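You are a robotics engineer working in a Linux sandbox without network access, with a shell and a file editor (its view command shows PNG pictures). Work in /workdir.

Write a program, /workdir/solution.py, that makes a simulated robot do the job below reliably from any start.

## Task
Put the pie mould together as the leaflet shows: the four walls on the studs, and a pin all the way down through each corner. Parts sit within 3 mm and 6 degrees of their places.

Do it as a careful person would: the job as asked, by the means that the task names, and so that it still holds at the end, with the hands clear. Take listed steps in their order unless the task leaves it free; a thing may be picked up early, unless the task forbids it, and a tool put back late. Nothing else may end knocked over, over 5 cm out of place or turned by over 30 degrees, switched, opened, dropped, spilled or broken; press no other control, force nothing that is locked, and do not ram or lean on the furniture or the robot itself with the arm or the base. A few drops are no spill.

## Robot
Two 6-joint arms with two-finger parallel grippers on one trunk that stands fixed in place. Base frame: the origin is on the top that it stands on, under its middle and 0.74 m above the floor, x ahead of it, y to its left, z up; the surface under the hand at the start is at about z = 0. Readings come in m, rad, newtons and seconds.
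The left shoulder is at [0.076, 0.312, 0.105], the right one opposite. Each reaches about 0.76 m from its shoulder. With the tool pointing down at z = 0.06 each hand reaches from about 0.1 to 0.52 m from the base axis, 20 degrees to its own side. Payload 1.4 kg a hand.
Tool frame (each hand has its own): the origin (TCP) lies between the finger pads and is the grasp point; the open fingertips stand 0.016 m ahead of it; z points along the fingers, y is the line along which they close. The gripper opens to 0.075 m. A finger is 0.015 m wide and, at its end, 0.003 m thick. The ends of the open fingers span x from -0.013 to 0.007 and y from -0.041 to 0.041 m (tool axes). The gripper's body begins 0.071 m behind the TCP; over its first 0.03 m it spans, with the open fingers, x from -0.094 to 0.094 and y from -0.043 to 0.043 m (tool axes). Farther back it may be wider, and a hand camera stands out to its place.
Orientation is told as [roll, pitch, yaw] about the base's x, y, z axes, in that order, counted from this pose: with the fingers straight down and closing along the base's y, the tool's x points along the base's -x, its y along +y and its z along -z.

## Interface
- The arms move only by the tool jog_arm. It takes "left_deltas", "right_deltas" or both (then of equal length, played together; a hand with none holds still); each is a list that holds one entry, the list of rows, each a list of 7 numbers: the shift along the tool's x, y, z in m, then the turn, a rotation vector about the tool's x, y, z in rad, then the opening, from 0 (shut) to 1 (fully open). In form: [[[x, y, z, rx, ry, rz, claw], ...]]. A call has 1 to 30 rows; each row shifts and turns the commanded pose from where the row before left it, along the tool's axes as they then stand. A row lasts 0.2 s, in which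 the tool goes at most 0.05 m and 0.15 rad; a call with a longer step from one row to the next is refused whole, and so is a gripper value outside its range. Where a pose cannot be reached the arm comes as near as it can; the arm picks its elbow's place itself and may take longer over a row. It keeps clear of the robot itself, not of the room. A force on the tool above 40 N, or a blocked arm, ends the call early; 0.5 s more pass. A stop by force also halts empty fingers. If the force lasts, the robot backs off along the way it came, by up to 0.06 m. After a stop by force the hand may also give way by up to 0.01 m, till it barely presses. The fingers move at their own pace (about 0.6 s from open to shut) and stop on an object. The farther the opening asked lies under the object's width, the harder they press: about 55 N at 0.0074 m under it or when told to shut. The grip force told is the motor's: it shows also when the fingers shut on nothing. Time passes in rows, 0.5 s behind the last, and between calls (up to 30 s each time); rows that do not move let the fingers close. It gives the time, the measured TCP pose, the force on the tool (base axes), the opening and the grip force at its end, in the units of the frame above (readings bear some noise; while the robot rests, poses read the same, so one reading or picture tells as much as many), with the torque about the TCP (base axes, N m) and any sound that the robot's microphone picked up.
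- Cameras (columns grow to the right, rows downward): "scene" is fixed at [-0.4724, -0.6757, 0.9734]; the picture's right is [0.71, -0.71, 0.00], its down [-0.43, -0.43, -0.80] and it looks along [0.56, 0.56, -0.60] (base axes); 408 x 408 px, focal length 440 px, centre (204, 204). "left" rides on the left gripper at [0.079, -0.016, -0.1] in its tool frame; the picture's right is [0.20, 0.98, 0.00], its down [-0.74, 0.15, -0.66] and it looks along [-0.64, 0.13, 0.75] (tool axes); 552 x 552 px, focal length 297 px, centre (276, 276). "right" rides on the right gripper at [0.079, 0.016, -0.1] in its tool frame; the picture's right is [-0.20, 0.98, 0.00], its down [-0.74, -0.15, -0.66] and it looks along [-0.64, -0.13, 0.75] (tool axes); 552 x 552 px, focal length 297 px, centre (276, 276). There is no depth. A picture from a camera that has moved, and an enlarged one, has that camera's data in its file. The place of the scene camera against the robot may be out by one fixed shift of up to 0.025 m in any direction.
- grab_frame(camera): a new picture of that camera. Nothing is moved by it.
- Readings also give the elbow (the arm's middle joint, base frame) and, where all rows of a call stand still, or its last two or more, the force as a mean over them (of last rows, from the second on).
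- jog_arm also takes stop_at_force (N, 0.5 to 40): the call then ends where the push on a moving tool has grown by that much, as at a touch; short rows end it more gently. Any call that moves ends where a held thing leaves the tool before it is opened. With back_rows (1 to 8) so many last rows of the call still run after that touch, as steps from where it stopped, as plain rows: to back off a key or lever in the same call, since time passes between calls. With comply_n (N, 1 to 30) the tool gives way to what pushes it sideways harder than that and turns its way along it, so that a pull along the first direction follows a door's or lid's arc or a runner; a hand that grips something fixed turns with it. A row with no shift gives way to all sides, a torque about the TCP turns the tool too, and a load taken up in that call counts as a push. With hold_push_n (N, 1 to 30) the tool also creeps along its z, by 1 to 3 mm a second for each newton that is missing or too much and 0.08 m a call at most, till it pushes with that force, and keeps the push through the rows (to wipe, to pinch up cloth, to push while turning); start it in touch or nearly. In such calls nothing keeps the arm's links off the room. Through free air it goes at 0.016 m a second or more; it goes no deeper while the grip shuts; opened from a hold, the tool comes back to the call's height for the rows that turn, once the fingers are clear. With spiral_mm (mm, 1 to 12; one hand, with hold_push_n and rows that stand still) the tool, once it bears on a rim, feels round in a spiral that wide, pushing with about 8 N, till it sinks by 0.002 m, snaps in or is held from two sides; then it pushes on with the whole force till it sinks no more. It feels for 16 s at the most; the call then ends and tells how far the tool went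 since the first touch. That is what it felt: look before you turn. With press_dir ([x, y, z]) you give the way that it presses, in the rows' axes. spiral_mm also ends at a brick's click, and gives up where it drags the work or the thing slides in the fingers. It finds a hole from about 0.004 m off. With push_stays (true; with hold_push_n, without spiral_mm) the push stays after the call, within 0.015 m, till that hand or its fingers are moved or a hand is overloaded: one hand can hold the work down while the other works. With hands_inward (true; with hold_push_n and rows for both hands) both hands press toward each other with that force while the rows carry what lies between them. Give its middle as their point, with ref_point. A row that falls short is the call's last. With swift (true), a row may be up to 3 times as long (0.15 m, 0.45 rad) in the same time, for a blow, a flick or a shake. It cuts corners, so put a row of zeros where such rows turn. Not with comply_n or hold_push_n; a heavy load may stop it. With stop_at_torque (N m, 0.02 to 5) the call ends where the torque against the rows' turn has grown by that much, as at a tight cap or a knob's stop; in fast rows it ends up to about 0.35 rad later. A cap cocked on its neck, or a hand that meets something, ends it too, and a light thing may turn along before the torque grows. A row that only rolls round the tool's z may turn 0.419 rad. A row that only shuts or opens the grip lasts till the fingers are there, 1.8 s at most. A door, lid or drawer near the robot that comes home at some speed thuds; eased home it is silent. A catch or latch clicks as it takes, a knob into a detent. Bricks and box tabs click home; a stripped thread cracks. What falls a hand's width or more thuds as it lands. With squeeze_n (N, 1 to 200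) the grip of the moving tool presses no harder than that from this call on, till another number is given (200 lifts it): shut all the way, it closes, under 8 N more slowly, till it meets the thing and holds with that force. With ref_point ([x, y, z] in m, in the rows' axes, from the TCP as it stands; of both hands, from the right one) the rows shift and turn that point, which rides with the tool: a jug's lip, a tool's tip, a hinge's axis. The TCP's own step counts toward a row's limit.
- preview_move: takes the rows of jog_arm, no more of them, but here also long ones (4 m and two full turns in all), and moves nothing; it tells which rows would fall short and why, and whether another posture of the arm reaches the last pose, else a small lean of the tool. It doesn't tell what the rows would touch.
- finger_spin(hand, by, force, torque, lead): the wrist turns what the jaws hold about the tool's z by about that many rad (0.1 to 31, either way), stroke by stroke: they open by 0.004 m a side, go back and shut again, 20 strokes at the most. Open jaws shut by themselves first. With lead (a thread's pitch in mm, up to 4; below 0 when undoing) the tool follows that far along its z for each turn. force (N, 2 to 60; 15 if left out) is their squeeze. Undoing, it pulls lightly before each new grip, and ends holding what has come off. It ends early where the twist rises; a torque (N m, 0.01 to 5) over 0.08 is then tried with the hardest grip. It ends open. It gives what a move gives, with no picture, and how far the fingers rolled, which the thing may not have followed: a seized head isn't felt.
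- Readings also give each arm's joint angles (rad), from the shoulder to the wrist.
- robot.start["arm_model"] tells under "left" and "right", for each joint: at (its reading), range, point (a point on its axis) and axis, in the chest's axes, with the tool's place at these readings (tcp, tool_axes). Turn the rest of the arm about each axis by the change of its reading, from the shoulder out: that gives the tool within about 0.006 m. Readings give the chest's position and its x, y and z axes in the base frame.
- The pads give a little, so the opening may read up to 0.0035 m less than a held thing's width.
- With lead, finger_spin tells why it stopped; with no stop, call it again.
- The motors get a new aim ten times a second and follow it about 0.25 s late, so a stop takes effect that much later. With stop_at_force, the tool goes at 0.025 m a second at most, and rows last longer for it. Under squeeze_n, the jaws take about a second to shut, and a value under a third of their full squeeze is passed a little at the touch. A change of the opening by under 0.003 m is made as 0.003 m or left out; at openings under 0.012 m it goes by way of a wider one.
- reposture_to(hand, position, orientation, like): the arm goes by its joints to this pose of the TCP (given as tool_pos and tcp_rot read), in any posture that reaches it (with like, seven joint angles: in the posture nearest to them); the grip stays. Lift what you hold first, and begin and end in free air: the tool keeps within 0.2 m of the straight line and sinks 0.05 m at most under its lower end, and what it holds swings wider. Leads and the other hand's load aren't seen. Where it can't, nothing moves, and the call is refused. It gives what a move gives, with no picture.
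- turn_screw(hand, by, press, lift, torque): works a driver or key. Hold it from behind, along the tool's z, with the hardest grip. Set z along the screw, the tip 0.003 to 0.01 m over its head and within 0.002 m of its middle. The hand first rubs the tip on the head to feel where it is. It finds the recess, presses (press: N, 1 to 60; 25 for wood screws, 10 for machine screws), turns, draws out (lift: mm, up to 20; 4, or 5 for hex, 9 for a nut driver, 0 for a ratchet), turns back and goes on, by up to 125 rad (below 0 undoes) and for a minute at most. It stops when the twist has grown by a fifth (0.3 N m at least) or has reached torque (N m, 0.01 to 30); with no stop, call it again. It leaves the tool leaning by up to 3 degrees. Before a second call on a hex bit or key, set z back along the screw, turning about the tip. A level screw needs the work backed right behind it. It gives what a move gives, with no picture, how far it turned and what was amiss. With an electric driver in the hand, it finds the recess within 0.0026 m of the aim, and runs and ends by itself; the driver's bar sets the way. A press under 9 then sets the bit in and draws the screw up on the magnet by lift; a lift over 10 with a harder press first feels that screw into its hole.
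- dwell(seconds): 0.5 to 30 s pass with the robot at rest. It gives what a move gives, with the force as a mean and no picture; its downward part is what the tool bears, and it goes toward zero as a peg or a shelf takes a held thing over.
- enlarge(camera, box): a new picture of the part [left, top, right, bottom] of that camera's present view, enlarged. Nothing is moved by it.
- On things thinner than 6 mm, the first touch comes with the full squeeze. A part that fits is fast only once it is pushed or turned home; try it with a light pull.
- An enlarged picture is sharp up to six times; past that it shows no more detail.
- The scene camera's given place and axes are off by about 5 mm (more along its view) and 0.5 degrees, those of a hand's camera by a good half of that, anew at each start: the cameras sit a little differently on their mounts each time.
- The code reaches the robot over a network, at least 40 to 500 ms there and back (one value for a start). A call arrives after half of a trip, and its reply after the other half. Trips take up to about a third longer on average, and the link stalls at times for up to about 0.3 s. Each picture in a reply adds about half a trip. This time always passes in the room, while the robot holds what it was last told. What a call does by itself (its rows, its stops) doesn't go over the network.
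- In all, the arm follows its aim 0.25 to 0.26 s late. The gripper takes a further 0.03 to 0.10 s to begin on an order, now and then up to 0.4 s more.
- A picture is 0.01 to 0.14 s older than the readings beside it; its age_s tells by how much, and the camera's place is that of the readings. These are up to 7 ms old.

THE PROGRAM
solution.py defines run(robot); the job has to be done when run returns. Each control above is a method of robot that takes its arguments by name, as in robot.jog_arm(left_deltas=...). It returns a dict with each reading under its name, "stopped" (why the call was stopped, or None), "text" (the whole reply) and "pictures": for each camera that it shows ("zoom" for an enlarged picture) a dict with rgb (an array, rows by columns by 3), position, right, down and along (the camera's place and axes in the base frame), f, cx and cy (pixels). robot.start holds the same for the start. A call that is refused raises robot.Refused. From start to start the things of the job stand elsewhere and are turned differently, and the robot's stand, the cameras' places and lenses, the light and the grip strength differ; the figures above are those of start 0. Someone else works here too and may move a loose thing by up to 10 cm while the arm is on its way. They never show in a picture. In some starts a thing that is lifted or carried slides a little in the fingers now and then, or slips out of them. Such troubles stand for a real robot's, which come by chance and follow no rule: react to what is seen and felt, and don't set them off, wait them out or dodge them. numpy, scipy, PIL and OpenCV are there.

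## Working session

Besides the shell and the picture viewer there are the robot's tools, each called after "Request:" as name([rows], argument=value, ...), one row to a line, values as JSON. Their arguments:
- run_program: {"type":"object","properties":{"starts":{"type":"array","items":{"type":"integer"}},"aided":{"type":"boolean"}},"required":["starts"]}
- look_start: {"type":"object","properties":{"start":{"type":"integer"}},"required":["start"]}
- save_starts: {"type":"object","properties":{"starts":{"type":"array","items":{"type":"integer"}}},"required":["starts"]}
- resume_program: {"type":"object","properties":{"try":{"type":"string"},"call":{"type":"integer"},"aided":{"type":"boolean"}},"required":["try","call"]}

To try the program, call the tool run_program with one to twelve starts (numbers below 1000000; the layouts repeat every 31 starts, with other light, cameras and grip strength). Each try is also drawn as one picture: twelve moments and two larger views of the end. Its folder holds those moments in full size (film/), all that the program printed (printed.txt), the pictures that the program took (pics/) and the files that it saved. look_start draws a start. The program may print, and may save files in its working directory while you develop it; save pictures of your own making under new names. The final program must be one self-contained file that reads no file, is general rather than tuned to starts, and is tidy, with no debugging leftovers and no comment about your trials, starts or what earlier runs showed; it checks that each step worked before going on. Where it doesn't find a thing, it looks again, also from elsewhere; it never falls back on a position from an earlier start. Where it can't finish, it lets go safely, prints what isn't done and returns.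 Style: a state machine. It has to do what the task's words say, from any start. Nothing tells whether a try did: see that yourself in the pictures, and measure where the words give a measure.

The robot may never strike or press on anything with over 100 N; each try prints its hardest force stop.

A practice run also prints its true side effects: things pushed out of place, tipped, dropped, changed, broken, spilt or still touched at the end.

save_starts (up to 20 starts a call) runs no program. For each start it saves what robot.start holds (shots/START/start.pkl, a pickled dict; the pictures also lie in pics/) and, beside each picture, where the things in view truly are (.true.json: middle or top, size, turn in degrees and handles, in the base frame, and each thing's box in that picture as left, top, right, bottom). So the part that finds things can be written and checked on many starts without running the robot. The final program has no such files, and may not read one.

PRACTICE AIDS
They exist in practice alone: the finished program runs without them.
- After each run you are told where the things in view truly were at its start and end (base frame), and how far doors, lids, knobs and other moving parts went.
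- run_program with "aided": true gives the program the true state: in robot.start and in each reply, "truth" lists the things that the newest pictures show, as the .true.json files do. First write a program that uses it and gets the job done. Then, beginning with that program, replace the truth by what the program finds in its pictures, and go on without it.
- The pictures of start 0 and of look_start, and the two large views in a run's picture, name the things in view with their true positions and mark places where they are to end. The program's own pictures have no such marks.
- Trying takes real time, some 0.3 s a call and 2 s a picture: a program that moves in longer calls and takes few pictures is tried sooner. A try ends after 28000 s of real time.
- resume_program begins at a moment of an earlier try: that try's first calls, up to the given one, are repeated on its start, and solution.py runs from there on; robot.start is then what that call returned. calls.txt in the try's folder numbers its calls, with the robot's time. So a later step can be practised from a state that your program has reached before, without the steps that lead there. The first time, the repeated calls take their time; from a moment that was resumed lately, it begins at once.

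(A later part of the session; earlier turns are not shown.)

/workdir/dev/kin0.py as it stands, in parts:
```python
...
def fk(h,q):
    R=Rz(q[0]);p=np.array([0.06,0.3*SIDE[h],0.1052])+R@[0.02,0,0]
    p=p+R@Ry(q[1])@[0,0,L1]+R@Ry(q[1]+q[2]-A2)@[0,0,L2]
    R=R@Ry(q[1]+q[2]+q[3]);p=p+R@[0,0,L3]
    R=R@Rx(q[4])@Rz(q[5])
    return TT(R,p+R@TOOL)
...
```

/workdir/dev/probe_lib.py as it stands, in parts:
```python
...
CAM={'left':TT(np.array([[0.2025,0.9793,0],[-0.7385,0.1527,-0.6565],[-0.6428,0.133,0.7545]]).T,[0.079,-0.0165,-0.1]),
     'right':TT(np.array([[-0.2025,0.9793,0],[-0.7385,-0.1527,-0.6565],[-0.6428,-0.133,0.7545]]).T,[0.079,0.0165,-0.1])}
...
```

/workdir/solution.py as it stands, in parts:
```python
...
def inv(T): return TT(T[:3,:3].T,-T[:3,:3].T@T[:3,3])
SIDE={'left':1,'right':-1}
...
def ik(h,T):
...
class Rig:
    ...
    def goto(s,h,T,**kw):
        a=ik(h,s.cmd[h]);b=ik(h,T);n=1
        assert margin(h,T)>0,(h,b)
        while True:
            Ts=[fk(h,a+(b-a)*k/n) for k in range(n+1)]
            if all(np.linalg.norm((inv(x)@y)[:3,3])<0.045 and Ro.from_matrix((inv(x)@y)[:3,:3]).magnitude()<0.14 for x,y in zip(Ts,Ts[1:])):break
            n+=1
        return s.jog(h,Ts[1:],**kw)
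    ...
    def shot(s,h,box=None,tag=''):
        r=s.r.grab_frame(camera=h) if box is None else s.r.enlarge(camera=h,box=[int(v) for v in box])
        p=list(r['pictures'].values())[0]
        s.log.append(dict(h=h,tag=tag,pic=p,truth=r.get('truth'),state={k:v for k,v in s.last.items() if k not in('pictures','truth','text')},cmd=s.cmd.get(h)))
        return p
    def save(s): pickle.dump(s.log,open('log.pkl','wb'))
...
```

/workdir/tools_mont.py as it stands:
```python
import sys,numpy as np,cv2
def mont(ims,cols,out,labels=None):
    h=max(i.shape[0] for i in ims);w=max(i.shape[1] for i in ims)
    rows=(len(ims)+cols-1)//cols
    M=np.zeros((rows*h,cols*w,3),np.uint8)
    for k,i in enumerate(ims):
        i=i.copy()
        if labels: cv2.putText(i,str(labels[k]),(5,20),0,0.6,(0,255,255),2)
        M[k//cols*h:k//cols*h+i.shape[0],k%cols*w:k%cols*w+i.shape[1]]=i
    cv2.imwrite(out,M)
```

View /workdir/tmp/z2.png

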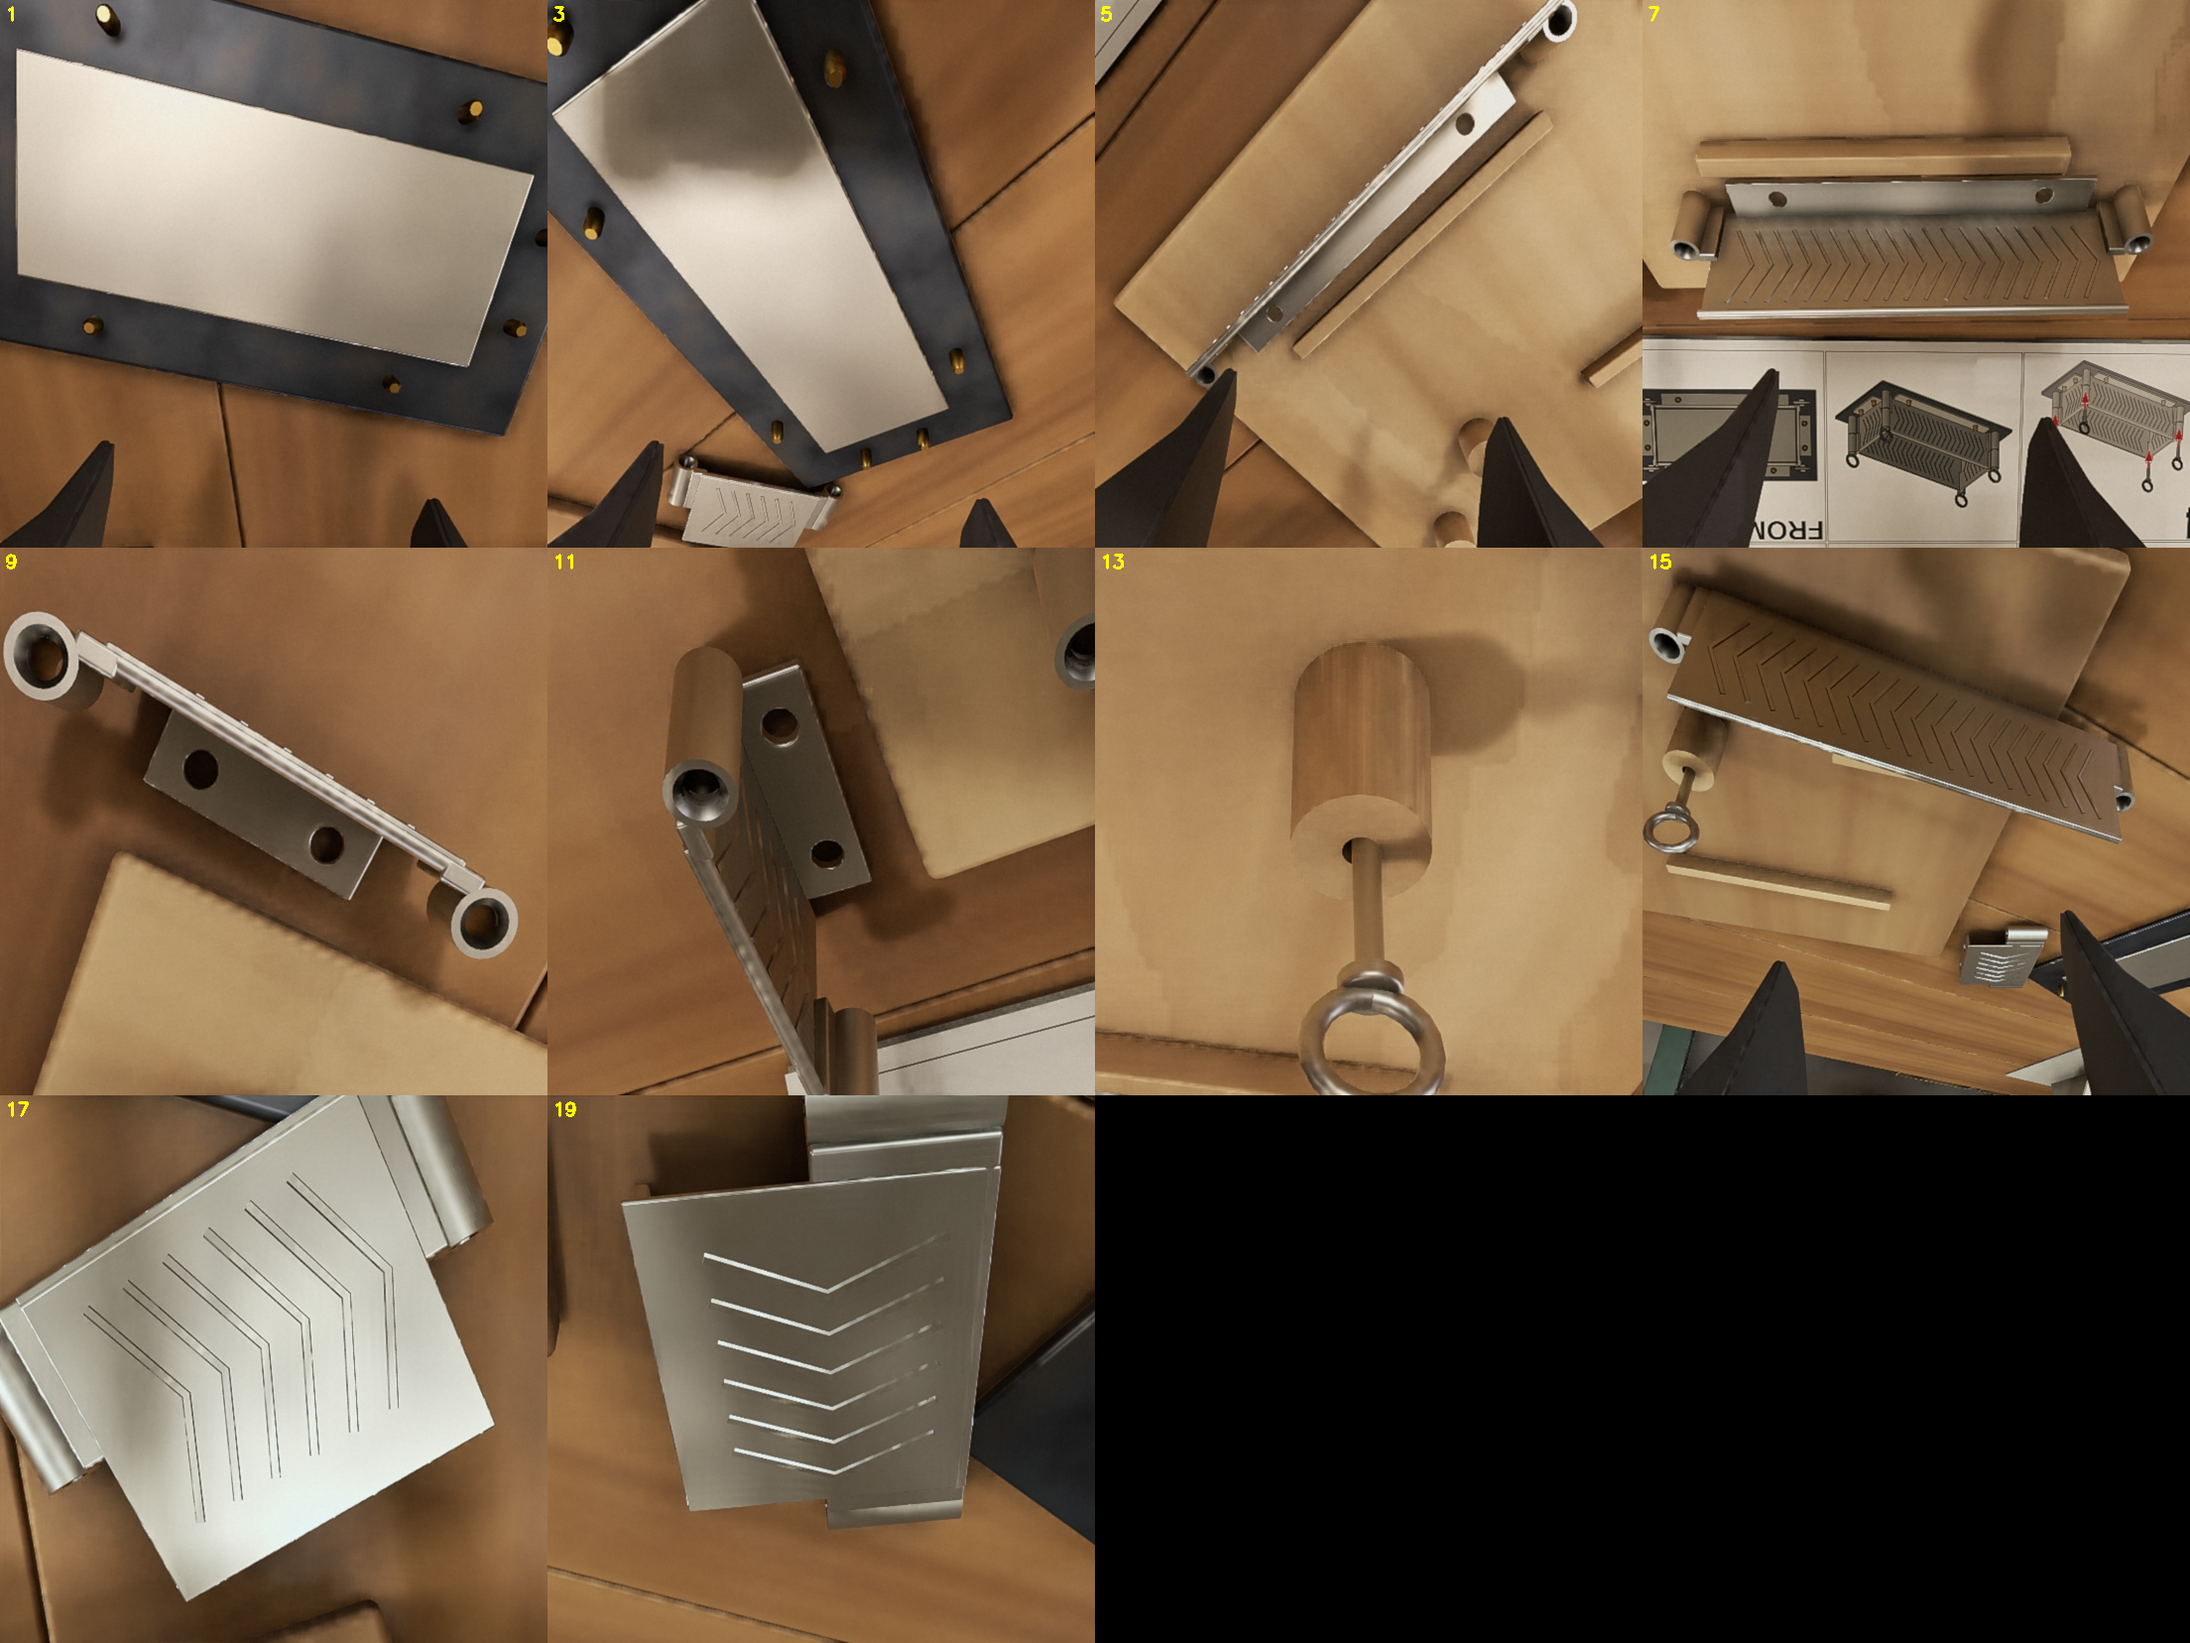

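View /workdir/tmp/z28.png

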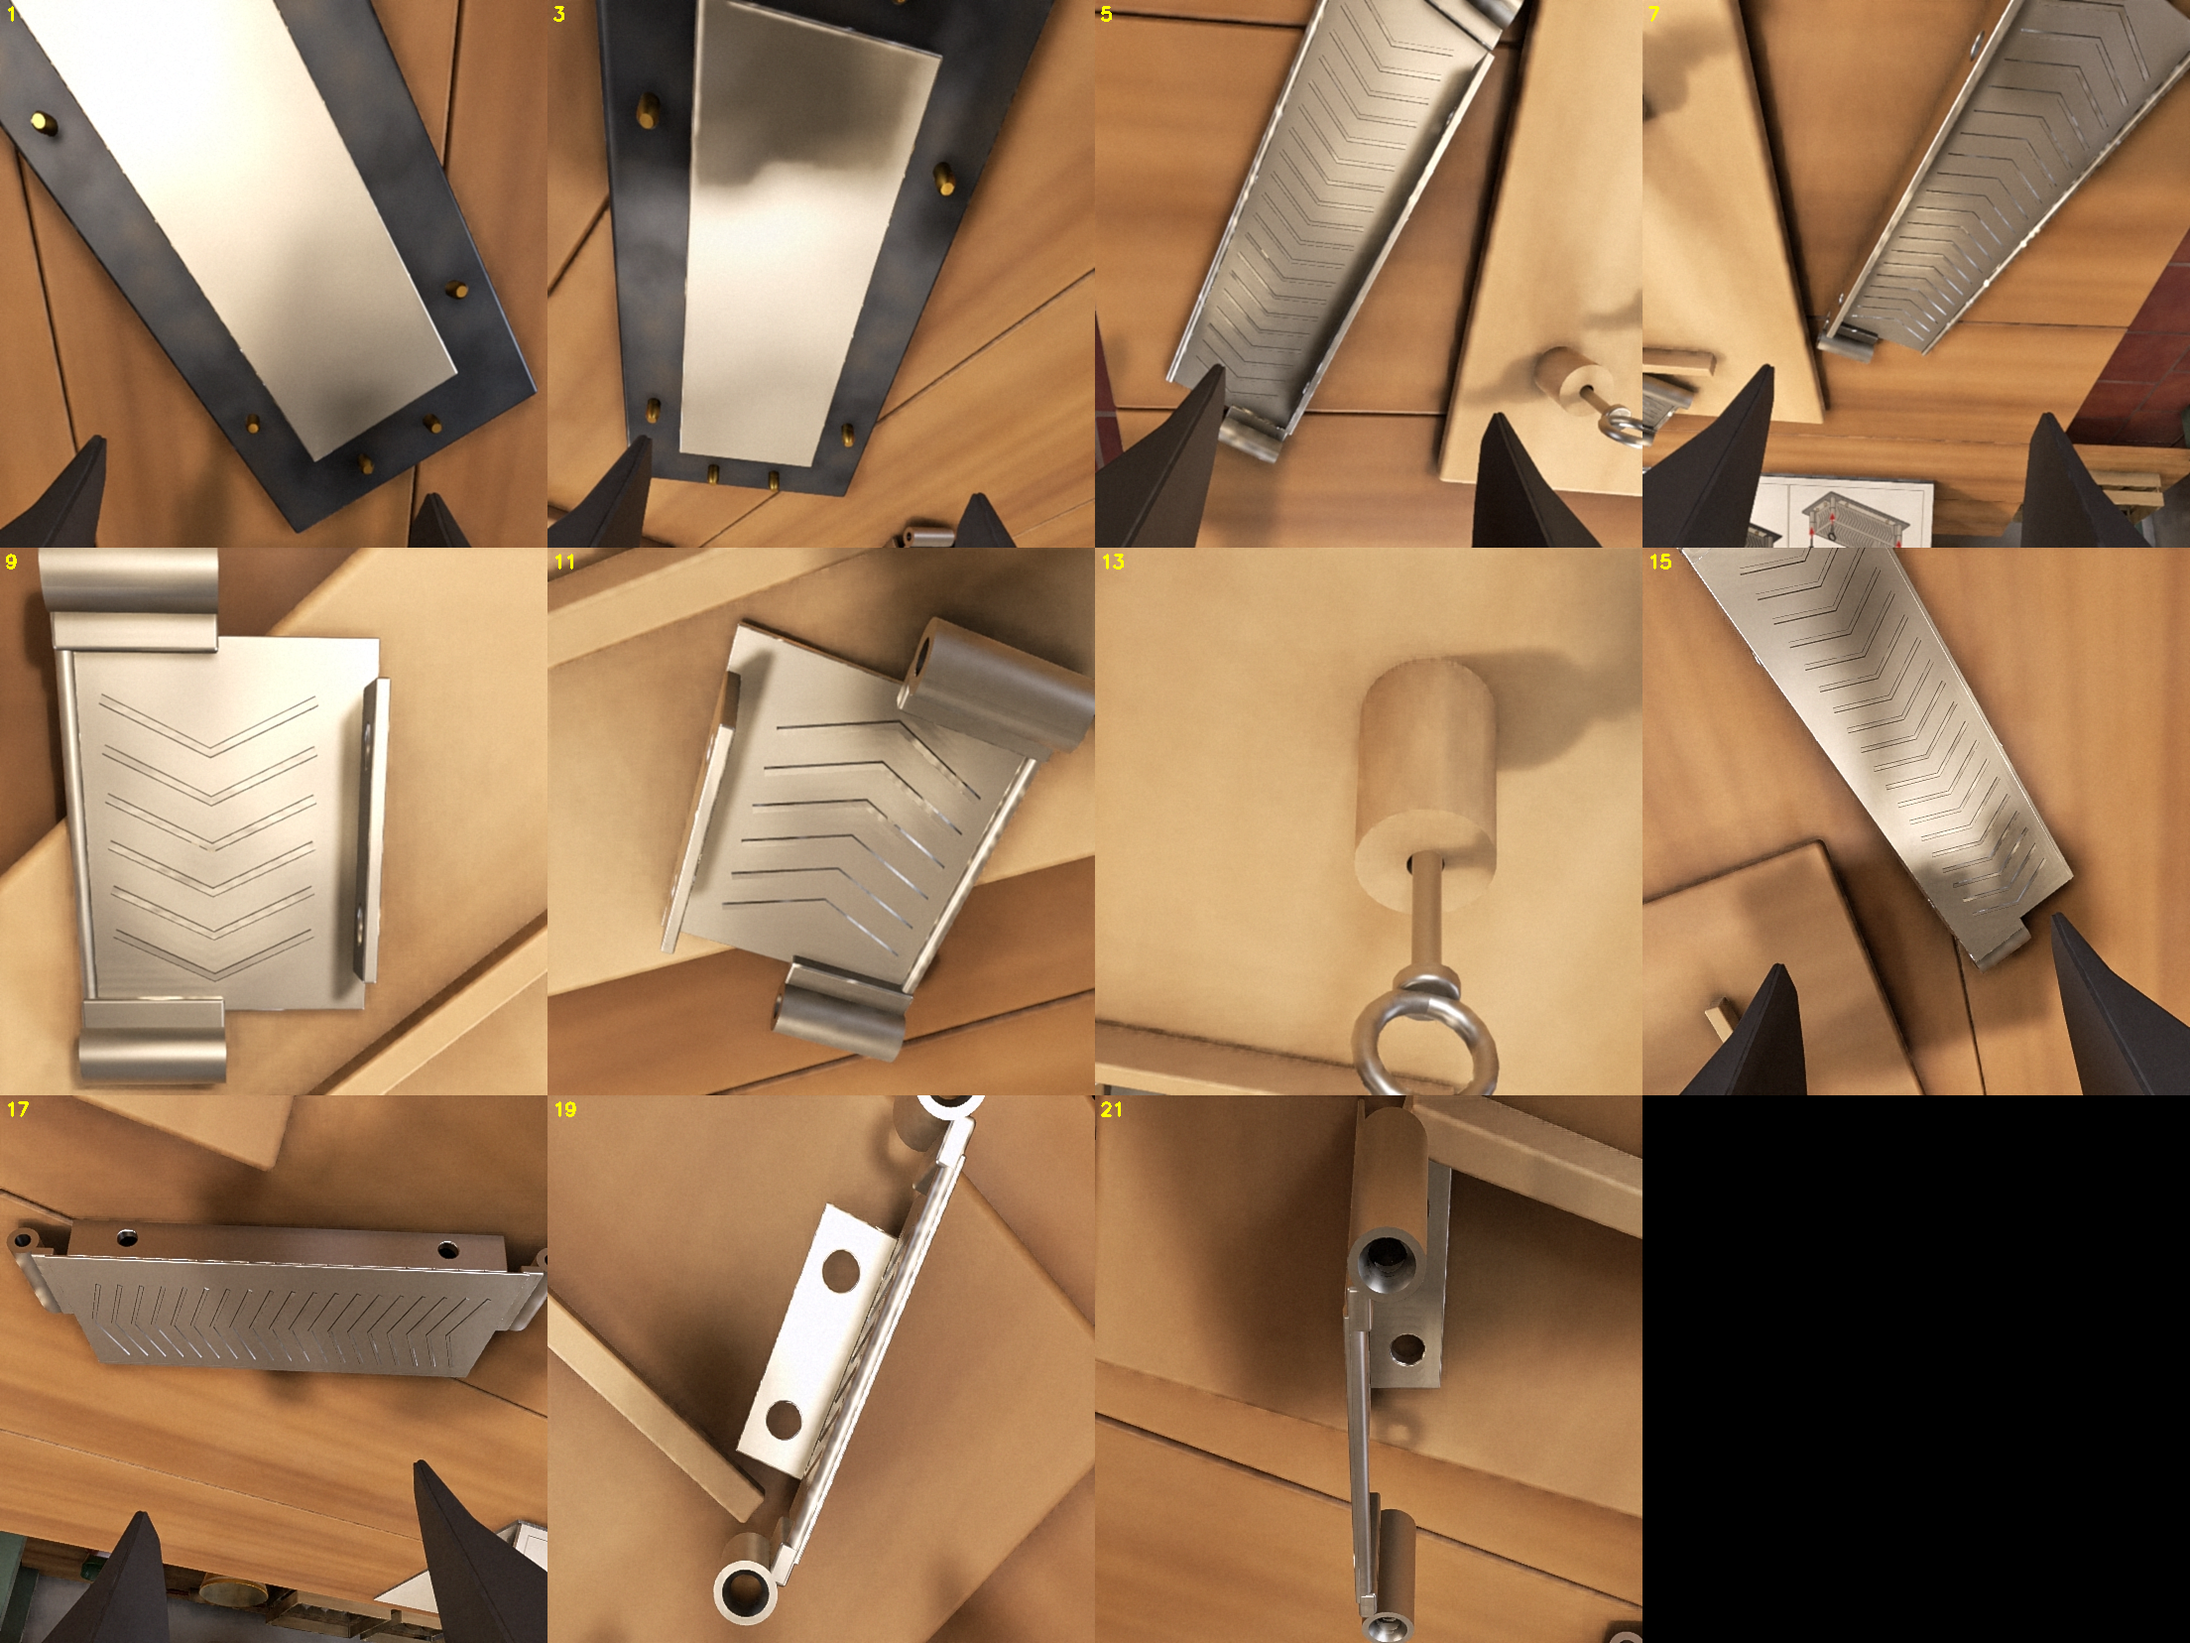

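```bash
cd /workdir; cat dev/kin0.py dev/probe_lib.py > dev/plib.py; python3 -c "
import sys;sys.path.insert(0,'dev')
from plib import *
for q2,s,q5,q6 in [(-0.1,2.8,0.3,1.57),(-0.1,2.8,-0.3,1.57),(-0.1,2.8,0.3,-1.57),(-0.1,2.8,-0.3,-1.57),(-0.1,2.8,0.4,-1.57),(-0.1,2.8,-0.4,-1.57),(-0.1,2.8,0.4,1.57),(-0.1,2.8,-0.4,1.57),(0,2.9,0.35,1.57),(0,2.9,-0.35,1.57),(0,2.9,0.35,-1.57),(0,2.9,-0.35,-1.57)]:
    q=np.array([0,q2,s-1.48-q2,1.48,q5,q6]);T=fk('left',q);C=T@CAM['left'];o=[]
    for u,v in [(0,0),(276,0),(552,0),(0,240),(276,240),(552,240)]:
        d=C[:3,:3]@[u-276,v-276,297];o.append((C[:2,3]-d[:2]*(C[2,3]-0.03)/d[2]-[0.06,0.3]).round(2))
    print(q,T[:3,3]-[0.06,0.3,0],C[:3,3]-[0.06,0.3,0],*o)
"
```

```text
[ 0.   -0.1   1.42  1.48  0.3   1.57] [ 0.2984 -0.0071  0.2551] [0.2586 0.0979 0.3176] [ 0.17 -0.01] [0.36 0.01] [0.64 0.05] [ 0.06 -0.24] [ 0.42 -0.3 ] [ 1.38 -0.46]
[ 0.   -0.1   1.42  1.48 -0.3   1.57] [0.2897 0.0912 0.2796] [0.2343 0.1371 0.3861] [0.14 0.2 ] [0.36 0.27] [0.76 0.4 ] [0.12 0.  ] [0.41 0.02] [1.12 0.07]
[ 0.   -0.1   1.42  1.48  0.3  -1.57] [ 0.2897 -0.0912  0.2796] [ 0.2654 -0.1371  0.3971] [ 0.77 -0.24] [ 0.4  -0.27] [ 0.16 -0.29] [0.85 0.11] [ 0.35 -0.03] [ 0.06 -0.11]
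[ 0.   -0.1   1.42  1.48 -0.3  -1.57] [0.2984 0.0071 0.2551] [ 0.2897 -0.098   0.3286] [0.73 0.09] [ 0.4  -0.01] [ 0.22 -0.06] [1.3  0.93] [0.34 0.27] [0.07 0.08]
[ 0.   -0.1   1.42  1.48  0.4  -1.57] [ 0.2864 -0.1052  0.2889] [ 0.2607 -0.1391  0.4102] [ 0.79 -0.3 ] [ 0.4  -0.33] [ 0.14 -0.34] [0.84 0.05] [ 0.35 -0.07] [ 0.05 -0.14]
[ 0.   -0.1   1.42  1.48 -0.4  -1.57] [0.2979 0.0242 0.2566] [ 0.2928 -0.0875  0.3199] [0.74 0.15] [0.4  0.03] [ 0.22 -0.03] [1.72 1.49] [0.33 0.35] [0.06 0.12]
[ 0.   -0.1   1.42  1.48  0.4   1.57] [ 0.2979 -0.0242  0.2566] [0.2617 0.0875 0.3089] [ 0.17 -0.04] [ 0.36 -0.03] [ 0.64 -0.  ] [ 0.03 -0.3 ] [ 0.43 -0.39] [ 1.59 -0.66]
[ 0.   -0.1   1.42  1.48 -0.4   1.57] [0.2864 0.1052 0.2889] [0.2297 0.1391 0.3991] [0.13 0.23] [0.36 0.32] [0.8  0.48] [0.11 0.03] [0.41 0.06] [1.14 0.13]
[0.   0.   1.42 1.48 0.35 1.57] [ 0.3119 -0.0157  0.2271] [0.2798 0.0928 0.2881] [ 0.17 -0.02] [0.34 0.01] [0.56 0.03] [ 0.04 -0.27] [ 0.4  -0.29] [ 1.03 -0.32]
[ 0.    0.    1.42  1.48 -0.35  1.57] [0.3046 0.0983 0.2564] [0.2596 0.1382 0.37  ] [0.13 0.21] [0.34 0.28] [0.67 0.38] [0.11 0.02] [0.39 0.05] [0.91 0.11]
[ 0.    0.    1.42  1.48  0.35 -1.57] [ 0.3046 -0.0983  0.2564] [ 0.2916 -0.1383  0.3779] [ 0.68 -0.25] [ 0.38 -0.28] [ 0.14 -0.31] [0.73 0.04] [ 0.34 -0.05] [ 0.05 -0.12]
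[ 0.    0.    1.42  1.48 -0.35 -1.57] [0.3119 0.0157 0.2271] [ 0.3118 -0.0929  0.296 ] [0.64 0.07] [ 0.38 -0.  ] [ 0.22 -0.05] [1.05 0.71] [0.33 0.26] [0.06 0.1 ]
```

```bash
cd /workdir; cat > dev/p3.py <<'E'
def run(robot):
    g=Rig(robot);rng=np.random.default_rng(int(robot.start['pictures']['scene']['f']*10))
    try:
        F=[t for t in g.truth if t['name']=='mould floor']
        for h in SIDE:
            g.goto(h,fk(h,np.array([0,-0.2,1.57,1.48,0,0])))
        for h in SIDE:
            s=SIDE[h]
            for q1,sg in [(-0.8,-1),(-0.35,-1),(0.1,-1),(-0.1,1),(0.35,1),(0.8,1)]:
                g.goto(h,fk(h,np.array([q1*s,-0.2,1.57,1.48,-0.3*sg*s,1.57*sg*s])));g.shot(h,tag='survey')
            F=F or [t for l in g.log for t in l['truth'] if t['name']=='mould floor']
            c=np.array(F[0]['centre']);n=0
            g.goto(h,fk(h,np.array([0,-0.2,1.57,1.48,0,0])))
            for k in range(20000):
                q=np.array([-s*rng.uniform(0,1.05),rng.uniform(-0.3,0.9),rng.uniform(0.6,2.0),rng.uniform(0.3,1.5),rng.uniform(-0.7,0.7),rng.uniform(-2,2)])
                T=fk(h,q);C=T@CAM[h]
                if not(0.13<T[2,3]<0.2 and T[2,2]<-0.7 and C[2,3]>0.17 and T[0,3]<0.42 and T[0,3]>0.18):continue
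                d=inv(C)@[*c,1];u=d[:2]/d[2]*297+276
                if not(d[2]>0 and 150<u[0]<400 and 90<u[1]<200 and np.linalg.norm(d[:3])<0.3):continue
                a=ik(h,g.cmd[h])
                if min(fk(h,a+(q-a)*t)[2,3] for t in np.linspace(0,1,10))<0.12:continue
                g.goto(h,T);g.shot(h,tag='cal');n+=1
                if n==6:break
            g.goto(h,fk(h,np.array([0,-0.2,1.57,1.48,0,0])))
    finally: g.save()
E
cat dev/plib.py dev/p3.py > solution.py
```

```text
(no output)
```

Request:
run_program(starts=[0,1,2,3,4,5,6,9,10,19,25,28], aided=true)

```text
start 0: the program ran to its end; ended at 92 s after 54 calls; force stops 0; side effects: none; picture: runs/006_start0/film.png
truly, at the start (base frame, m): mould floor middle [0.341, 0.041, 0.009], turned 22.0 degrees; long mould wall middle [0.326, 0.567, 0.004], turned 174.0 degrees; short mould wall middle [0.206, 0.209, 0.031], turned -106.0 degrees; mould pin middle [0.27, 0.411, 0.051], turned -90.0 degrees; mould pin middle [0.23, 0.461, 0.051], turned -90.0 degrees; long mould wall middle [0.456, -0.311, 0.043], turned -98.0 degrees; short mould wall middle [0.303, -0.285, 0.043], turned 92.0 degrees; mould pin middle [0.384, -0.296, 0.051], turned -85.0 degrees; mould pin middle [0.349, -0.35, 0.051], turned -85.0 degrees; dark mould parts board middle [0.421, -0.259, 0.021], turned -85.0 degrees; pale mould parts board middle [0.31, 0.375, 0.021], turned -90.0 degrees; mould leaflet middle [0.663, 0.376, 0.133], turned -95.0 degrees; gift box leaflet middle [0.034, 0.4, -0.179], turned -90.0 degrees
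truly, at the end (base frame, m): mould floor middle [0.341, 0.041, 0.009], turned 22.0 degrees; long mould wall middle [0.326, 0.567, 0.004], turned 174.0 degrees; short mould wall middle [0.206, 0.209, 0.031], turned -106.0 degrees; long mould wall middle [0.456, -0.311, 0.043], turned -98.0 degrees; short mould wall middle [0.303, -0.285, 0.043], turned 92.0 degrees; mould pin middle [0.384, -0.296, 0.051], turned -85.0 degrees; mould pin middle [0.349, -0.35, 0.051], turned -85.0 degrees; pale mould parts board middle [0.31, 0.375, 0.021], turned -90.0 degrees; dark mould parts board middle [0.421, -0.259, 0.021], turned -85.0 degrees; mould leaflet middle [0.663, 0.376, 0.133], turned -95.0 degrees

start 1: the program ran to its end; ended at 84 s after 54 calls; force stops 0; side effects: none; picture: runs/006_start1/film.png
truly, at the start (base frame, m): mould floor middle [0.264, 0.038, 0.009], turned -135.0 degrees; long mould wall middle [0.376, 0.323, 0.043], turned -89.0 degrees; short mould wall middle [0.441, 0.303, 0.043], turned 60.0 degrees; long mould wall middle [0.449, -0.221, 0.043], turned 176.0 degrees; short mould wall middle [0.457, -0.371, 0.043], turned 36.0 degrees; mould pin middle [0.289, -0.312, 0.051], turned -107.0 degrees; mould pin middle [0.237, -0.349, 0.051], turned -107.0 degrees; dark mould parts board middle [0.337, -0.291, 0.021], turned -106.0 degrees; pale mould parts board middle [0.326, 0.322, 0.021], turned -89.0 degrees; mould leaflet middle [0.646, 0.298, 0.133], turned -94.0 degrees; press leaflet middle [0.135, -0.369, -0.179], turned 180.0 degrees
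truly, at the end (base frame, m): mould floor middle [0.264, 0.038, 0.009], turned -135.0 degrees; long mould wall middle [0.376, 0.323, 0.043], turned -89.0 degrees; short mould wall middle [0.441, 0.303, 0.043], turned 60.0 degrees; long mould wall middle [0.449, -0.221, 0.043], turned 176.0 degrees; short mould wall middle [0.457, -0.371, 0.043], turned 36.0 degrees; mould pin middle [0.289, -0.312, 0.051], turned -107.0 degrees; mould pin middle [0.237, -0.349, 0.051], turned -107.0 degrees; dark mould parts board middle [0.337, -0.291, 0.021], turned -106.0 degrees; pale mould parts board middle [0.326, 0.322, 0.021], turned -89.0 degrees; mould leaflet middle [0.646, 0.298, 0.133], turned -94.0 degrees

start 2: the program ran to its end; ended at 82 s after 54 calls; force stops 0; side effects: none; picture: runs/006_start2/film.png
truly, at the start (base frame, m): mould floor middle [0.323, 0.038, 0.009], turned 163.0 degrees; long mould wall middle [0.398, 0.336, 0.043], turned -90.0 degrees; short mould wall middle [0.428, 0.173, 0.031], turned 176.0 degrees; mould pin middle [0.27, 0.361, 0.051], turned -90.0 degrees; mould pin middle [0.23, 0.411, 0.051], turned -90.0 degrees; long mould wall middle [0.218, -0.255, 0.043], turned 98.0 degrees; short mould wall middle [0.402, -0.09, 0.007], turned -156.0 degrees; dark mould parts board middle [0.316, -0.298, 0.021], turned -75.0 degrees; pale mould parts board middle [0.31, 0.325, 0.021], turned -90.0 degrees; mould leaflet middle [0.609, 0.341, 0.133], turned -92.0 degrees; press leaflet middle [0.135, -0.369, -0.179], turned 180.0 degrees
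truly, at the end (base frame, m): mould floor middle [0.323, 0.038, 0.009], turned 163.0 degrees; long mould wall middle [0.398, 0.336, 0.043], turned -90.0 degrees; short mould wall middle [0.428, 0.173, 0.031], turned 176.0 degrees; mould pin middle [0.27, 0.361, 0.051], turned -90.0 degrees; mould pin middle [0.23, 0.411, 0.051], turned -90.0 degrees; long mould wall middle [0.218, -0.255, 0.043], turned 98.0 degrees; short mould wall middle [0.402, -0.09, 0.007], turned -156.0 degrees; mould pin middle [0.286, -0.341, 0.051], turned -75.0 degrees; mould pin middle [0.26, -0.4, 0.051], turned -75.0 degrees; pale mould parts board middle [0.31, 0.325, 0.021], turned -90.0 degrees; dark mould parts board middle [0.316, -0.298, 0.021], turned -75.0 degrees; mould leaflet middle [0.609, 0.341, 0.133], turned -92.0 degrees

start 3: the program ran to its end; ended at 100 s after 54 calls; force stops 0; side effects: none; picture: runs/006_start3/film.png
truly, at the start (base frame, m): mould floor middle [0.398, -0.053, 0.009], turned 4.0 degrees; long mould wall middle [0.426, 0.281, 0.043], turned 72.0 degrees; short mould wall middle [0.304, 0.16, 0.043], turned -118.0 degrees; mould pin middle [0.278, 0.314, 0.051], turned -92.0 degrees; mould pin middle [0.24, 0.366, 0.051], turned -92.0 degrees; long mould wall middle [0.419, -0.332, 0.043], turned -75.0 degrees; short mould wall middle [0.456, -0.205, 0.043], turned 103.0 degrees; mould pin middle [0.34, -0.387, 0.051], turned -75.0 degrees; dark mould parts board middle [0.37, -0.344, 0.021], turned -75.0 degrees; pale mould parts board middle [0.316, 0.277, 0.021], turned -92.0 degrees; mould leaflet middle [0.6, 0.318, 0.133], turned -86.0 degrees; blue gift box right lid wing middle [0.45, 0.22, -0.31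], turned to 0.0 degrees (shut 90.0, open 0.0)
truly, at the end (base frame, m): mould floor middle [0.398, -0.053, 0.009], turned 4.0 degrees; long mould wall middle [0.426, 0.281, 0.043], turned 72.0 degrees; short mould wall middle [0.304, 0.16, 0.043], turned -118.0 degrees; mould pin middle [0.278, 0.314, 0.051], turned -92.0 degrees; mould pin middle [0.24, 0.366, 0.051], turned -92.0 degrees; long mould wall middle [0.419, -0.332, 0.043], turned -75.0 degrees; short mould wall middle [0.456, -0.205, 0.043], turned 103.0 degrees; mould pin middle [0.34, -0.387, 0.051], turned -75.0 degrees; mould pin middle [0.314, -0.446, 0.051], turned -75.0 degrees; pale mould parts board middle [0.316, 0.277, 0.021], turned -92.0 degrees; dark mould parts board middle [0.37, -0.344, 0.021], turned -75.0 degrees; mould leaflet middle [0.6, 0.318, 0.133], turned -86.0 degrees
truly, parts that move: blue gift box right lid wing turns from 90 (shut) to 0 (open) degrees: 0 at the start, 0 to 0 on the way, 0 at the end

start 4: the program ran to its end; ended at 81 s after 54 calls; force stops 0; side effects: none; picture: runs/006_start4/film.png
truly, at the start (base frame, m): mould floor middle [0.23, -0.025, 0.009], turned 132.0 degrees; long mould wall middle [0.34, 0.276, 0.043], turned -90.0 degrees; short mould wall middle [0.423, 0.081, 0.031], turned -79.0 degrees; long mould wall middle [0.45, -0.265, 0.043], turned 159.0 degrees; short mould wall middle [0.18, -0.459, 0.01], turned 108.0 degrees; mould pin middle [0.332, -0.392, 0.051], turned -90.0 degrees; mould pin middle [0.292, -0.441, 0.051], turned -90.0 degrees; dark mould parts board middle [0.372, -0.358, 0.021], turned -90.0 degrees; pale mould parts board middle [0.29, 0.275, 0.021], turned -90.0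 degrees; mould leaflet middle [0.591, 0.279, 0.133], turned -89.0 degrees
truly, at the end (base frame, m): mould floor middle [0.23, -0.025, 0.009], turned 132.0 degrees; long mould wall middle [0.34, 0.276, 0.043], turned -90.0 degrees; short mould wall middle [0.423, 0.081, 0.031], turned -79.0 degrees; long mould wall middle [0.45, -0.265, 0.043], turned 159.0 degrees; short mould wall middle [0.18, -0.459, 0.01], turned 108.0 degrees; mould pin middle [0.332, -0.392, 0.051], turned -90.0 degrees; mould pin middle [0.292, -0.441, 0.051], turned -90.0 degrees; pale mould parts board middle [0.29, 0.275, 0.021], turned -90.0 degrees; dark mould parts board middle [0.372, -0.358, 0.021], turned -90.0 degrees; mould leaflet middle [0.591, 0.279, 0.133], turned -89.0 degrees

start 5: the program ran to its end; ended at 78 s after 54 calls; force stops 0; side effects: none; picture: runs/006_start5/film.png
truly, at the start (base frame, m): mould floor middle [0.31, 0.041, 0.009], turned 47.0 degrees; long mould wall middle [0.362, 0.327, 0.043], turned -91.0 degrees; short mould wall middle [0.217, 0.24, 0.043], turned -170.0 degrees; mould pin middle [0.272, 0.365, 0.051], turned -91.0 degrees; mould pin middle [0.233, 0.416, 0.051], turned -91.0 degrees; long mould wall middle [0.502, -0.319, 0.017], turned -116.0 degrees; short mould wall middle [0.195, -0.162, 0.043], turned -34.0 degrees; pale mould parts board middle [0.312, 0.328, 0.021], turned -91.0 degrees; dark mould parts board middle [0.318, -0.27, 0.021], turned -94.0 degrees; mould leaflet middle [0.597, 0.347, 0.133], turned -93.0 degrees
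truly, at the end (base frame, m): mould floor middle [0.31, 0.041, 0.009], turned 47.0 degrees; long mould wall middle [0.362, 0.327, 0.043], turned -91.0 degrees; short mould wall middle [0.217, 0.24, 0.043], turned -170.0 degrees; mould pin middle [0.272, 0.365, 0.051], turned -91.0 degrees; mould pin middle [0.233, 0.416, 0.051], turned -91.0 degrees; long mould wall middle [0.502, -0.319, 0.017], turned -116.0 degrees; short mould wall middle [0.195, -0.162, 0.043], turned -34.0 degrees; mould pin middle [0.276, -0.301, 0.051], turned -94.0 degrees; mould pin middle [0.232, -0.348, 0.051], turned -94.0 degrees; dark mould parts board middle [0.318, -0.27, 0.021], turned -94.0 degrees; pale mould parts board middle [0.312, 0.328, 0.021], turned -91.0 degrees; mould leaflet middle [0.597, 0.347, 0.133], turned -93.0 degrees

start 6: the program ran to its end; ended at 83 s after 54 calls; force stops 0; side effects: none; picture: runs/006_start6/film.png
truly, at the start (base frame, m): mould floor middle [0.323, 0.16, 0.009], turned -1.0 degrees; long mould wall middle [0.287, 0.649, 0.04], turned 89.0 degrees; short mould wall middle [0.233, 0.429, 0.043], turned 137.0 degrees; mould pin middle [0.284, 0.511, 0.051], turned -92.0 degrees; mould pin middle [0.246, 0.563, 0.051], turned -92.0 degrees; long mould wall middle [0.247, -0.204, 0.043], turned 97.0 degrees; short mould wall middle [0.369, -0.193, 0.043], turned -3.0 degrees; mould pin middle [0.202, -0.157, 0.051], turned -90.0 degrees; mould pin middle [0.162, -0.207, 0.051], turned -90.0 degrees; pale mould parts board middle [0.322, 0.474, 0.021], turned -92.0 degrees; dark mould parts board middle [0.242, -0.123, 0.021], turned -90.0 degrees; mould leaflet middle [0.61, 0.482, 0.133], turned -89.0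 degrees; press leaflet middle [0.135, -0.219, -0.179], turned 180.0 degrees
truly, at the end (base frame, m): mould floor middle [0.323, 0.16, 0.009], turned -1.0 degrees; long mould wall middle [0.287, 0.649, 0.04], turned 89.0 degrees; short mould wall middle [0.233, 0.429, 0.043], turned 137.0 degrees; mould pin middle [0.284, 0.511, 0.051], turned -92.0 degrees; mould pin middle [0.246, 0.563, 0.051], turned -92.0 degrees; long mould wall middle [0.247, -0.204, 0.043], turned 97.0 degrees; short mould wall middle [0.369, -0.193, 0.043], turned -3.0 degrees; mould pin middle [0.202, -0.157, 0.051], turned -90.0 degrees; mould pin middle [0.162, -0.207, 0.051], turned -90.0 degrees; pale mould parts board middle [0.322, 0.474, 0.021], turned -92.0 degrees; dark mould parts board middle [0.242, -0.123, 0.021], turned -90.0 degrees; mould leaflet middle [0.61, 0.482, 0.133], turned -89.0 degrees

start 9: the program ran to its end; ended at 81 s after 54 calls; force stops 0; side effects: none; picture: runs/006_start9/film.png
truly, at the start (base frame, m): mould floor middle [0.341, 0.126, 0.009], turned 10.0 degrees; long mould wall middle [0.355, 0.395, 0.043], turned 81.0 degrees; short mould wall middle [0.312, 0.203, 0.014], turned 172.0 degrees; mould pin middle [0.276, 0.414, 0.051], turned -93.0 degrees; mould pin middle [0.238, 0.466, 0.051], turned -93.0 degrees; long mould wall middle [0.197, -0.143, 0.043], turned -137.0 degrees; short mould wall middle [0.35, -0.122, 0.022], turned -168.0 degrees; dark mould parts board middle [0.322, -0.249, 0.021], turned -79.0 degrees; pale mould parts board middle [0.313, 0.375, 0.021], turned -93.0 degrees; mould leaflet middle [0.647, 0.387, 0.133], turned -94.0 degrees
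truly, at the end (base frame, m): mould floor middle [0.341, 0.126, 0.009], turned 10.0 degrees; long mould wall middle [0.355, 0.395, 0.043], turned 81.0 degrees; short mould wall middle [0.312, 0.203, 0.014], turned 172.0 degrees; mould pin middle [0.276, 0.414, 0.051], turned -93.0 degrees; mould pin middle [0.238, 0.466, 0.051], turned -93.0 degrees; long mould wall middle [0.197, -0.143, 0.043], turned -137.0 degrees; short mould wall middle [0.35, -0.122, 0.022], turned -168.0 degrees; mould pin middle [0.289, -0.29, 0.051], turned -79.0 degrees; mould pin middle [0.26, -0.347, 0.051], turned -79.0 degrees; dark mould parts board middle [0.322, -0.249, 0.021], turned -79.0 degrees; pale mould parts board middle [0.313, 0.375, 0.021], turned -93.0 degrees; mould leaflet middle [0.647, 0.387, 0.133], turned -94.0 degrees

start 10: the program ran to its end; ended at 81 s after 54 calls; force stops 0; side effects: none; picture: runs/006_start10/film.png
truly, at the start (base frame, m): mould floor middle [0.362, -0.016, 0.009], turned -2.0 degrees; long mould wall middle [0.237, 0.425, 0.038], turned -163.0 degrees; short mould wall middle [0.22, 0.138, 0.043], turned -13.0 degrees; long mould wall middle [0.158, -0.219, 0.01], turned 89.0 degrees; short mould wall middle [0.334, -0.235, 0.043], turned 120.0 degrees; mould pin middle [0.319, -0.378, 0.051], turned -83.0 degrees; mould pin middle [0.285, -0.432, 0.051], turned -83.0 degrees; dark mould parts board middle [0.354, -0.339, 0.021], turned -83.0 degrees; pale mould parts board middle [0.308, 0.265, 0.021], turned -89.0 degrees; mould leaflet middle [0.595, 0.28, 0.133], turned -92.0 degrees
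truly, at the end (base frame, m): mould floor middle [0.362, -0.016, 0.009], turned -2.0 degrees; long mould wall middle [0.237, 0.425, 0.038], turned -163.0 degrees; short mould wall middle [0.22, 0.138, 0.043], turned -13.0 degrees; mould pin middle [0.267, 0.3, 0.051], turned -89.0 degrees; long mould wall middle [0.158, -0.219, 0.01], turned 89.0 degrees; short mould wall middle [0.334, -0.235, 0.043], turned 120.0 degrees; mould pin middle [0.319, -0.378, 0.051], turned -83.0 degrees; mould pin middle [0.285, -0.432, 0.051], turned -83.0 degrees; pale mould parts board middle [0.308, 0.265, 0.021], turned -89.0 degrees; dark mould parts board middle [0.354, -0.339, 0.021], turned -83.0 degrees; mould leaflet middle [0.595, 0.28, 0.133], turned -92.0 degrees

start 19: the program ran to its end; ended at 89 s after 54 calls; force stops 0; side effects: none; picture: runs/006_start19/film.png
truly, at the start (base frame, m): mould floor middle [0.29, 0.023, 0.009], turned -172.0 degrees; long mould wall middle [0.422, 0.328, 0.043], turned 110.0 degrees; short mould wall middle [0.202, 0.168, 0.038], turned -90.0 degrees; mould pin middle [0.27, 0.361, 0.051], turned -90.0 degrees; mould pin middle [0.23, 0.411, 0.051], turned -90.0 degrees; long mould wall middle [0.48, -0.192, 0.039], turned 80.0 degrees; short mould wall middle [0.36, -0.178, 0.043], turned -124.0 degrees; dark mould parts board middle [0.326, -0.272, 0.021], turned -82.0 degrees; pale mould parts board middle [0.31, 0.325, 0.021], turned -90.0 degrees; mould leaflet middle [0.648, 0.339, 0.133], turned -88.0 degrees
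truly, at the end (base frame, m): mould floor middle [0.29, 0.023, 0.009], turned -172.0 degrees; long mould wall middle [0.422, 0.328, 0.043], turned 110.0 degrees; mould pin middle [0.27, 0.361, 0.051], turned -90.0 degrees; mould pin middle [0.23, 0.411, 0.051], turned -90.0 degrees; long mould wall middle [0.48, -0.192, 0.039], turned 80.0 degrees; short mould wall middle [0.36, -0.178, 0.043], turned -124.0 degrees; mould pin middle [0.29, -0.31, 0.051], turned -82.0 degrees; mould pin middle [0.257, -0.365, 0.051], turned -82.0 degrees; pale mould parts board middle [0.31, 0.325, 0.021], turned -90.0 degrees; dark mould parts board middle [0.326, -0.272, 0.021], turned -82.0 degrees; mould leaflet middle [0.648, 0.339, 0.133], turned -88.0 degrees

start 25: the program ran to its end; ended at 89 s after 54 calls; force stops 0; side effects: none; picture: runs/006_start25/film.png
truly, at the start (base frame, m): mould floor middle [0.393, 0.095, 0.009], turned 88.0 degrees; long mould wall middle [0.347, 0.378, 0.043], turned -88.0 degrees; short mould wall middle [0.279, 0.235, 0.019], turned -172.0 degrees; long mould wall middle [0.454, -0.269, 0.043], turned 98.0 degrees; short mould wall middle [0.289, -0.139, 0.043], turned 86.0 degrees; mould pin middle [0.399, -0.278, 0.051], turned -78.0 degrees; mould pin middle [0.371, -0.335, 0.051], turned -78.0 degrees; dark mould parts board middle [0.431, -0.236, 0.021], turned -78.0 degrees; pale mould parts board middle [0.296, 0.376, 0.021], turned -88.0 degrees; mould leaflet middle [0.594, 0.34, 0.133], turned -90.0 degrees
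truly, at the end (base frame, m): mould floor middle [0.393, 0.095, 0.009], turned 88.0 degrees; long mould wall middle [0.347, 0.378, 0.043], turned -88.0 degrees; short mould wall middle [0.279, 0.235, 0.019], turned -172.0 degrees; mould pin middle [0.212, 0.458, 0.051], turned -88.0 degrees; long mould wall middle [0.454, -0.269, 0.043], turned 98.0 degrees; short mould wall middle [0.289, -0.139, 0.043], turned 86.0 degrees; mould pin middle [0.399, -0.278, 0.051], turned -78.0 degrees; mould pin middle [0.371, -0.335, 0.051], turned -78.0 degrees; pale mould parts board middle [0.296, 0.376, 0.021], turned -88.0 degrees; dark mould parts board middle [0.431, -0.236, 0.021], turned -78.0 degrees; mould leaflet middle [0.594, 0.34, 0.133], turned -90.0 degrees

start 28: the program ran to its end; ended at 80 s after 54 calls; force stops 0; side effects: none; picture: runs/006_start28/film.png
truly, at the start (base frame, m): mould floor middle [0.265, 0.067, 0.009], turned -58.0 degrees; long mould wall middle [0.283, 0.584, 0.01], turned -27.0 degrees; short mould wall middle [0.425, 0.366, 0.022], turned -42.0 degrees; mould pin middle [0.264, 0.416, 0.051], turned -94.0 degrees; mould pin middle [0.228, 0.469, 0.051], turned -94.0 degrees; long mould wall middle [0.497, -0.076, 0.004], turned 113.0 degrees; short mould wall middle [0.422, -0.3, 0.043], turned -155.0 degrees; dark mould parts board middle [0.318, -0.246, 0.021], turned -84.0 degrees; pale mould parts board middle [0.303, 0.378, 0.021], turned -94.0 degrees; mould leaflet middle [0.684, 0.37, 0.133], turned -91.0 degrees
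truly, at the end (base frame, m): mould floor middle [0.265, 0.067, 0.009], turned -58.0 degrees; long mould wall middle [0.283, 0.584, 0.01], turned -27.0 degrees; short mould wall middle [0.425, 0.366, 0.022], turned -42.0 degrees; mould pin middle [0.264, 0.416, 0.051], turned -94.0 degrees; mould pin middle [0.228, 0.469, 0.051], turned -94.0 degrees; long mould wall middle [0.497, -0.076, 0.004], turned 113.0 degrees; short mould wall middle [0.422, -0.3, 0.043], turned -155.0 degrees; mould pin middle [0.281, -0.284, 0.051], turned -84.0 degrees; mould pin middle [0.246, -0.337, 0.051], turned -84.0 degrees; dark mould parts board middle [0.318, -0.246, 0.021], turned -84.0 degrees; pale mould parts board middle [0.303, 0.378, 0.021], turned -94.0 degrees; mould leaflet middle [0.684, 0.37, 0.133], turned -91.0 degrees
```

```bash
cd /workdir; python3 -c "
import cv2,pickle
from tools_mont import *
ims=[];lab=[]
for s in [0,6]:
    L=pickle.load(open(f'runs/006_start{s}/log.pkl','rb'))
    for i,l in enumerate(L):
        if l['tag']=='survey': ims.append(l['pic']['rgb'][:330,:,::-1]);lab.append(f'{s}:{i}')
mont(ims,4,'tmp/a.png',lab)
"
```

```text
(no output)
```

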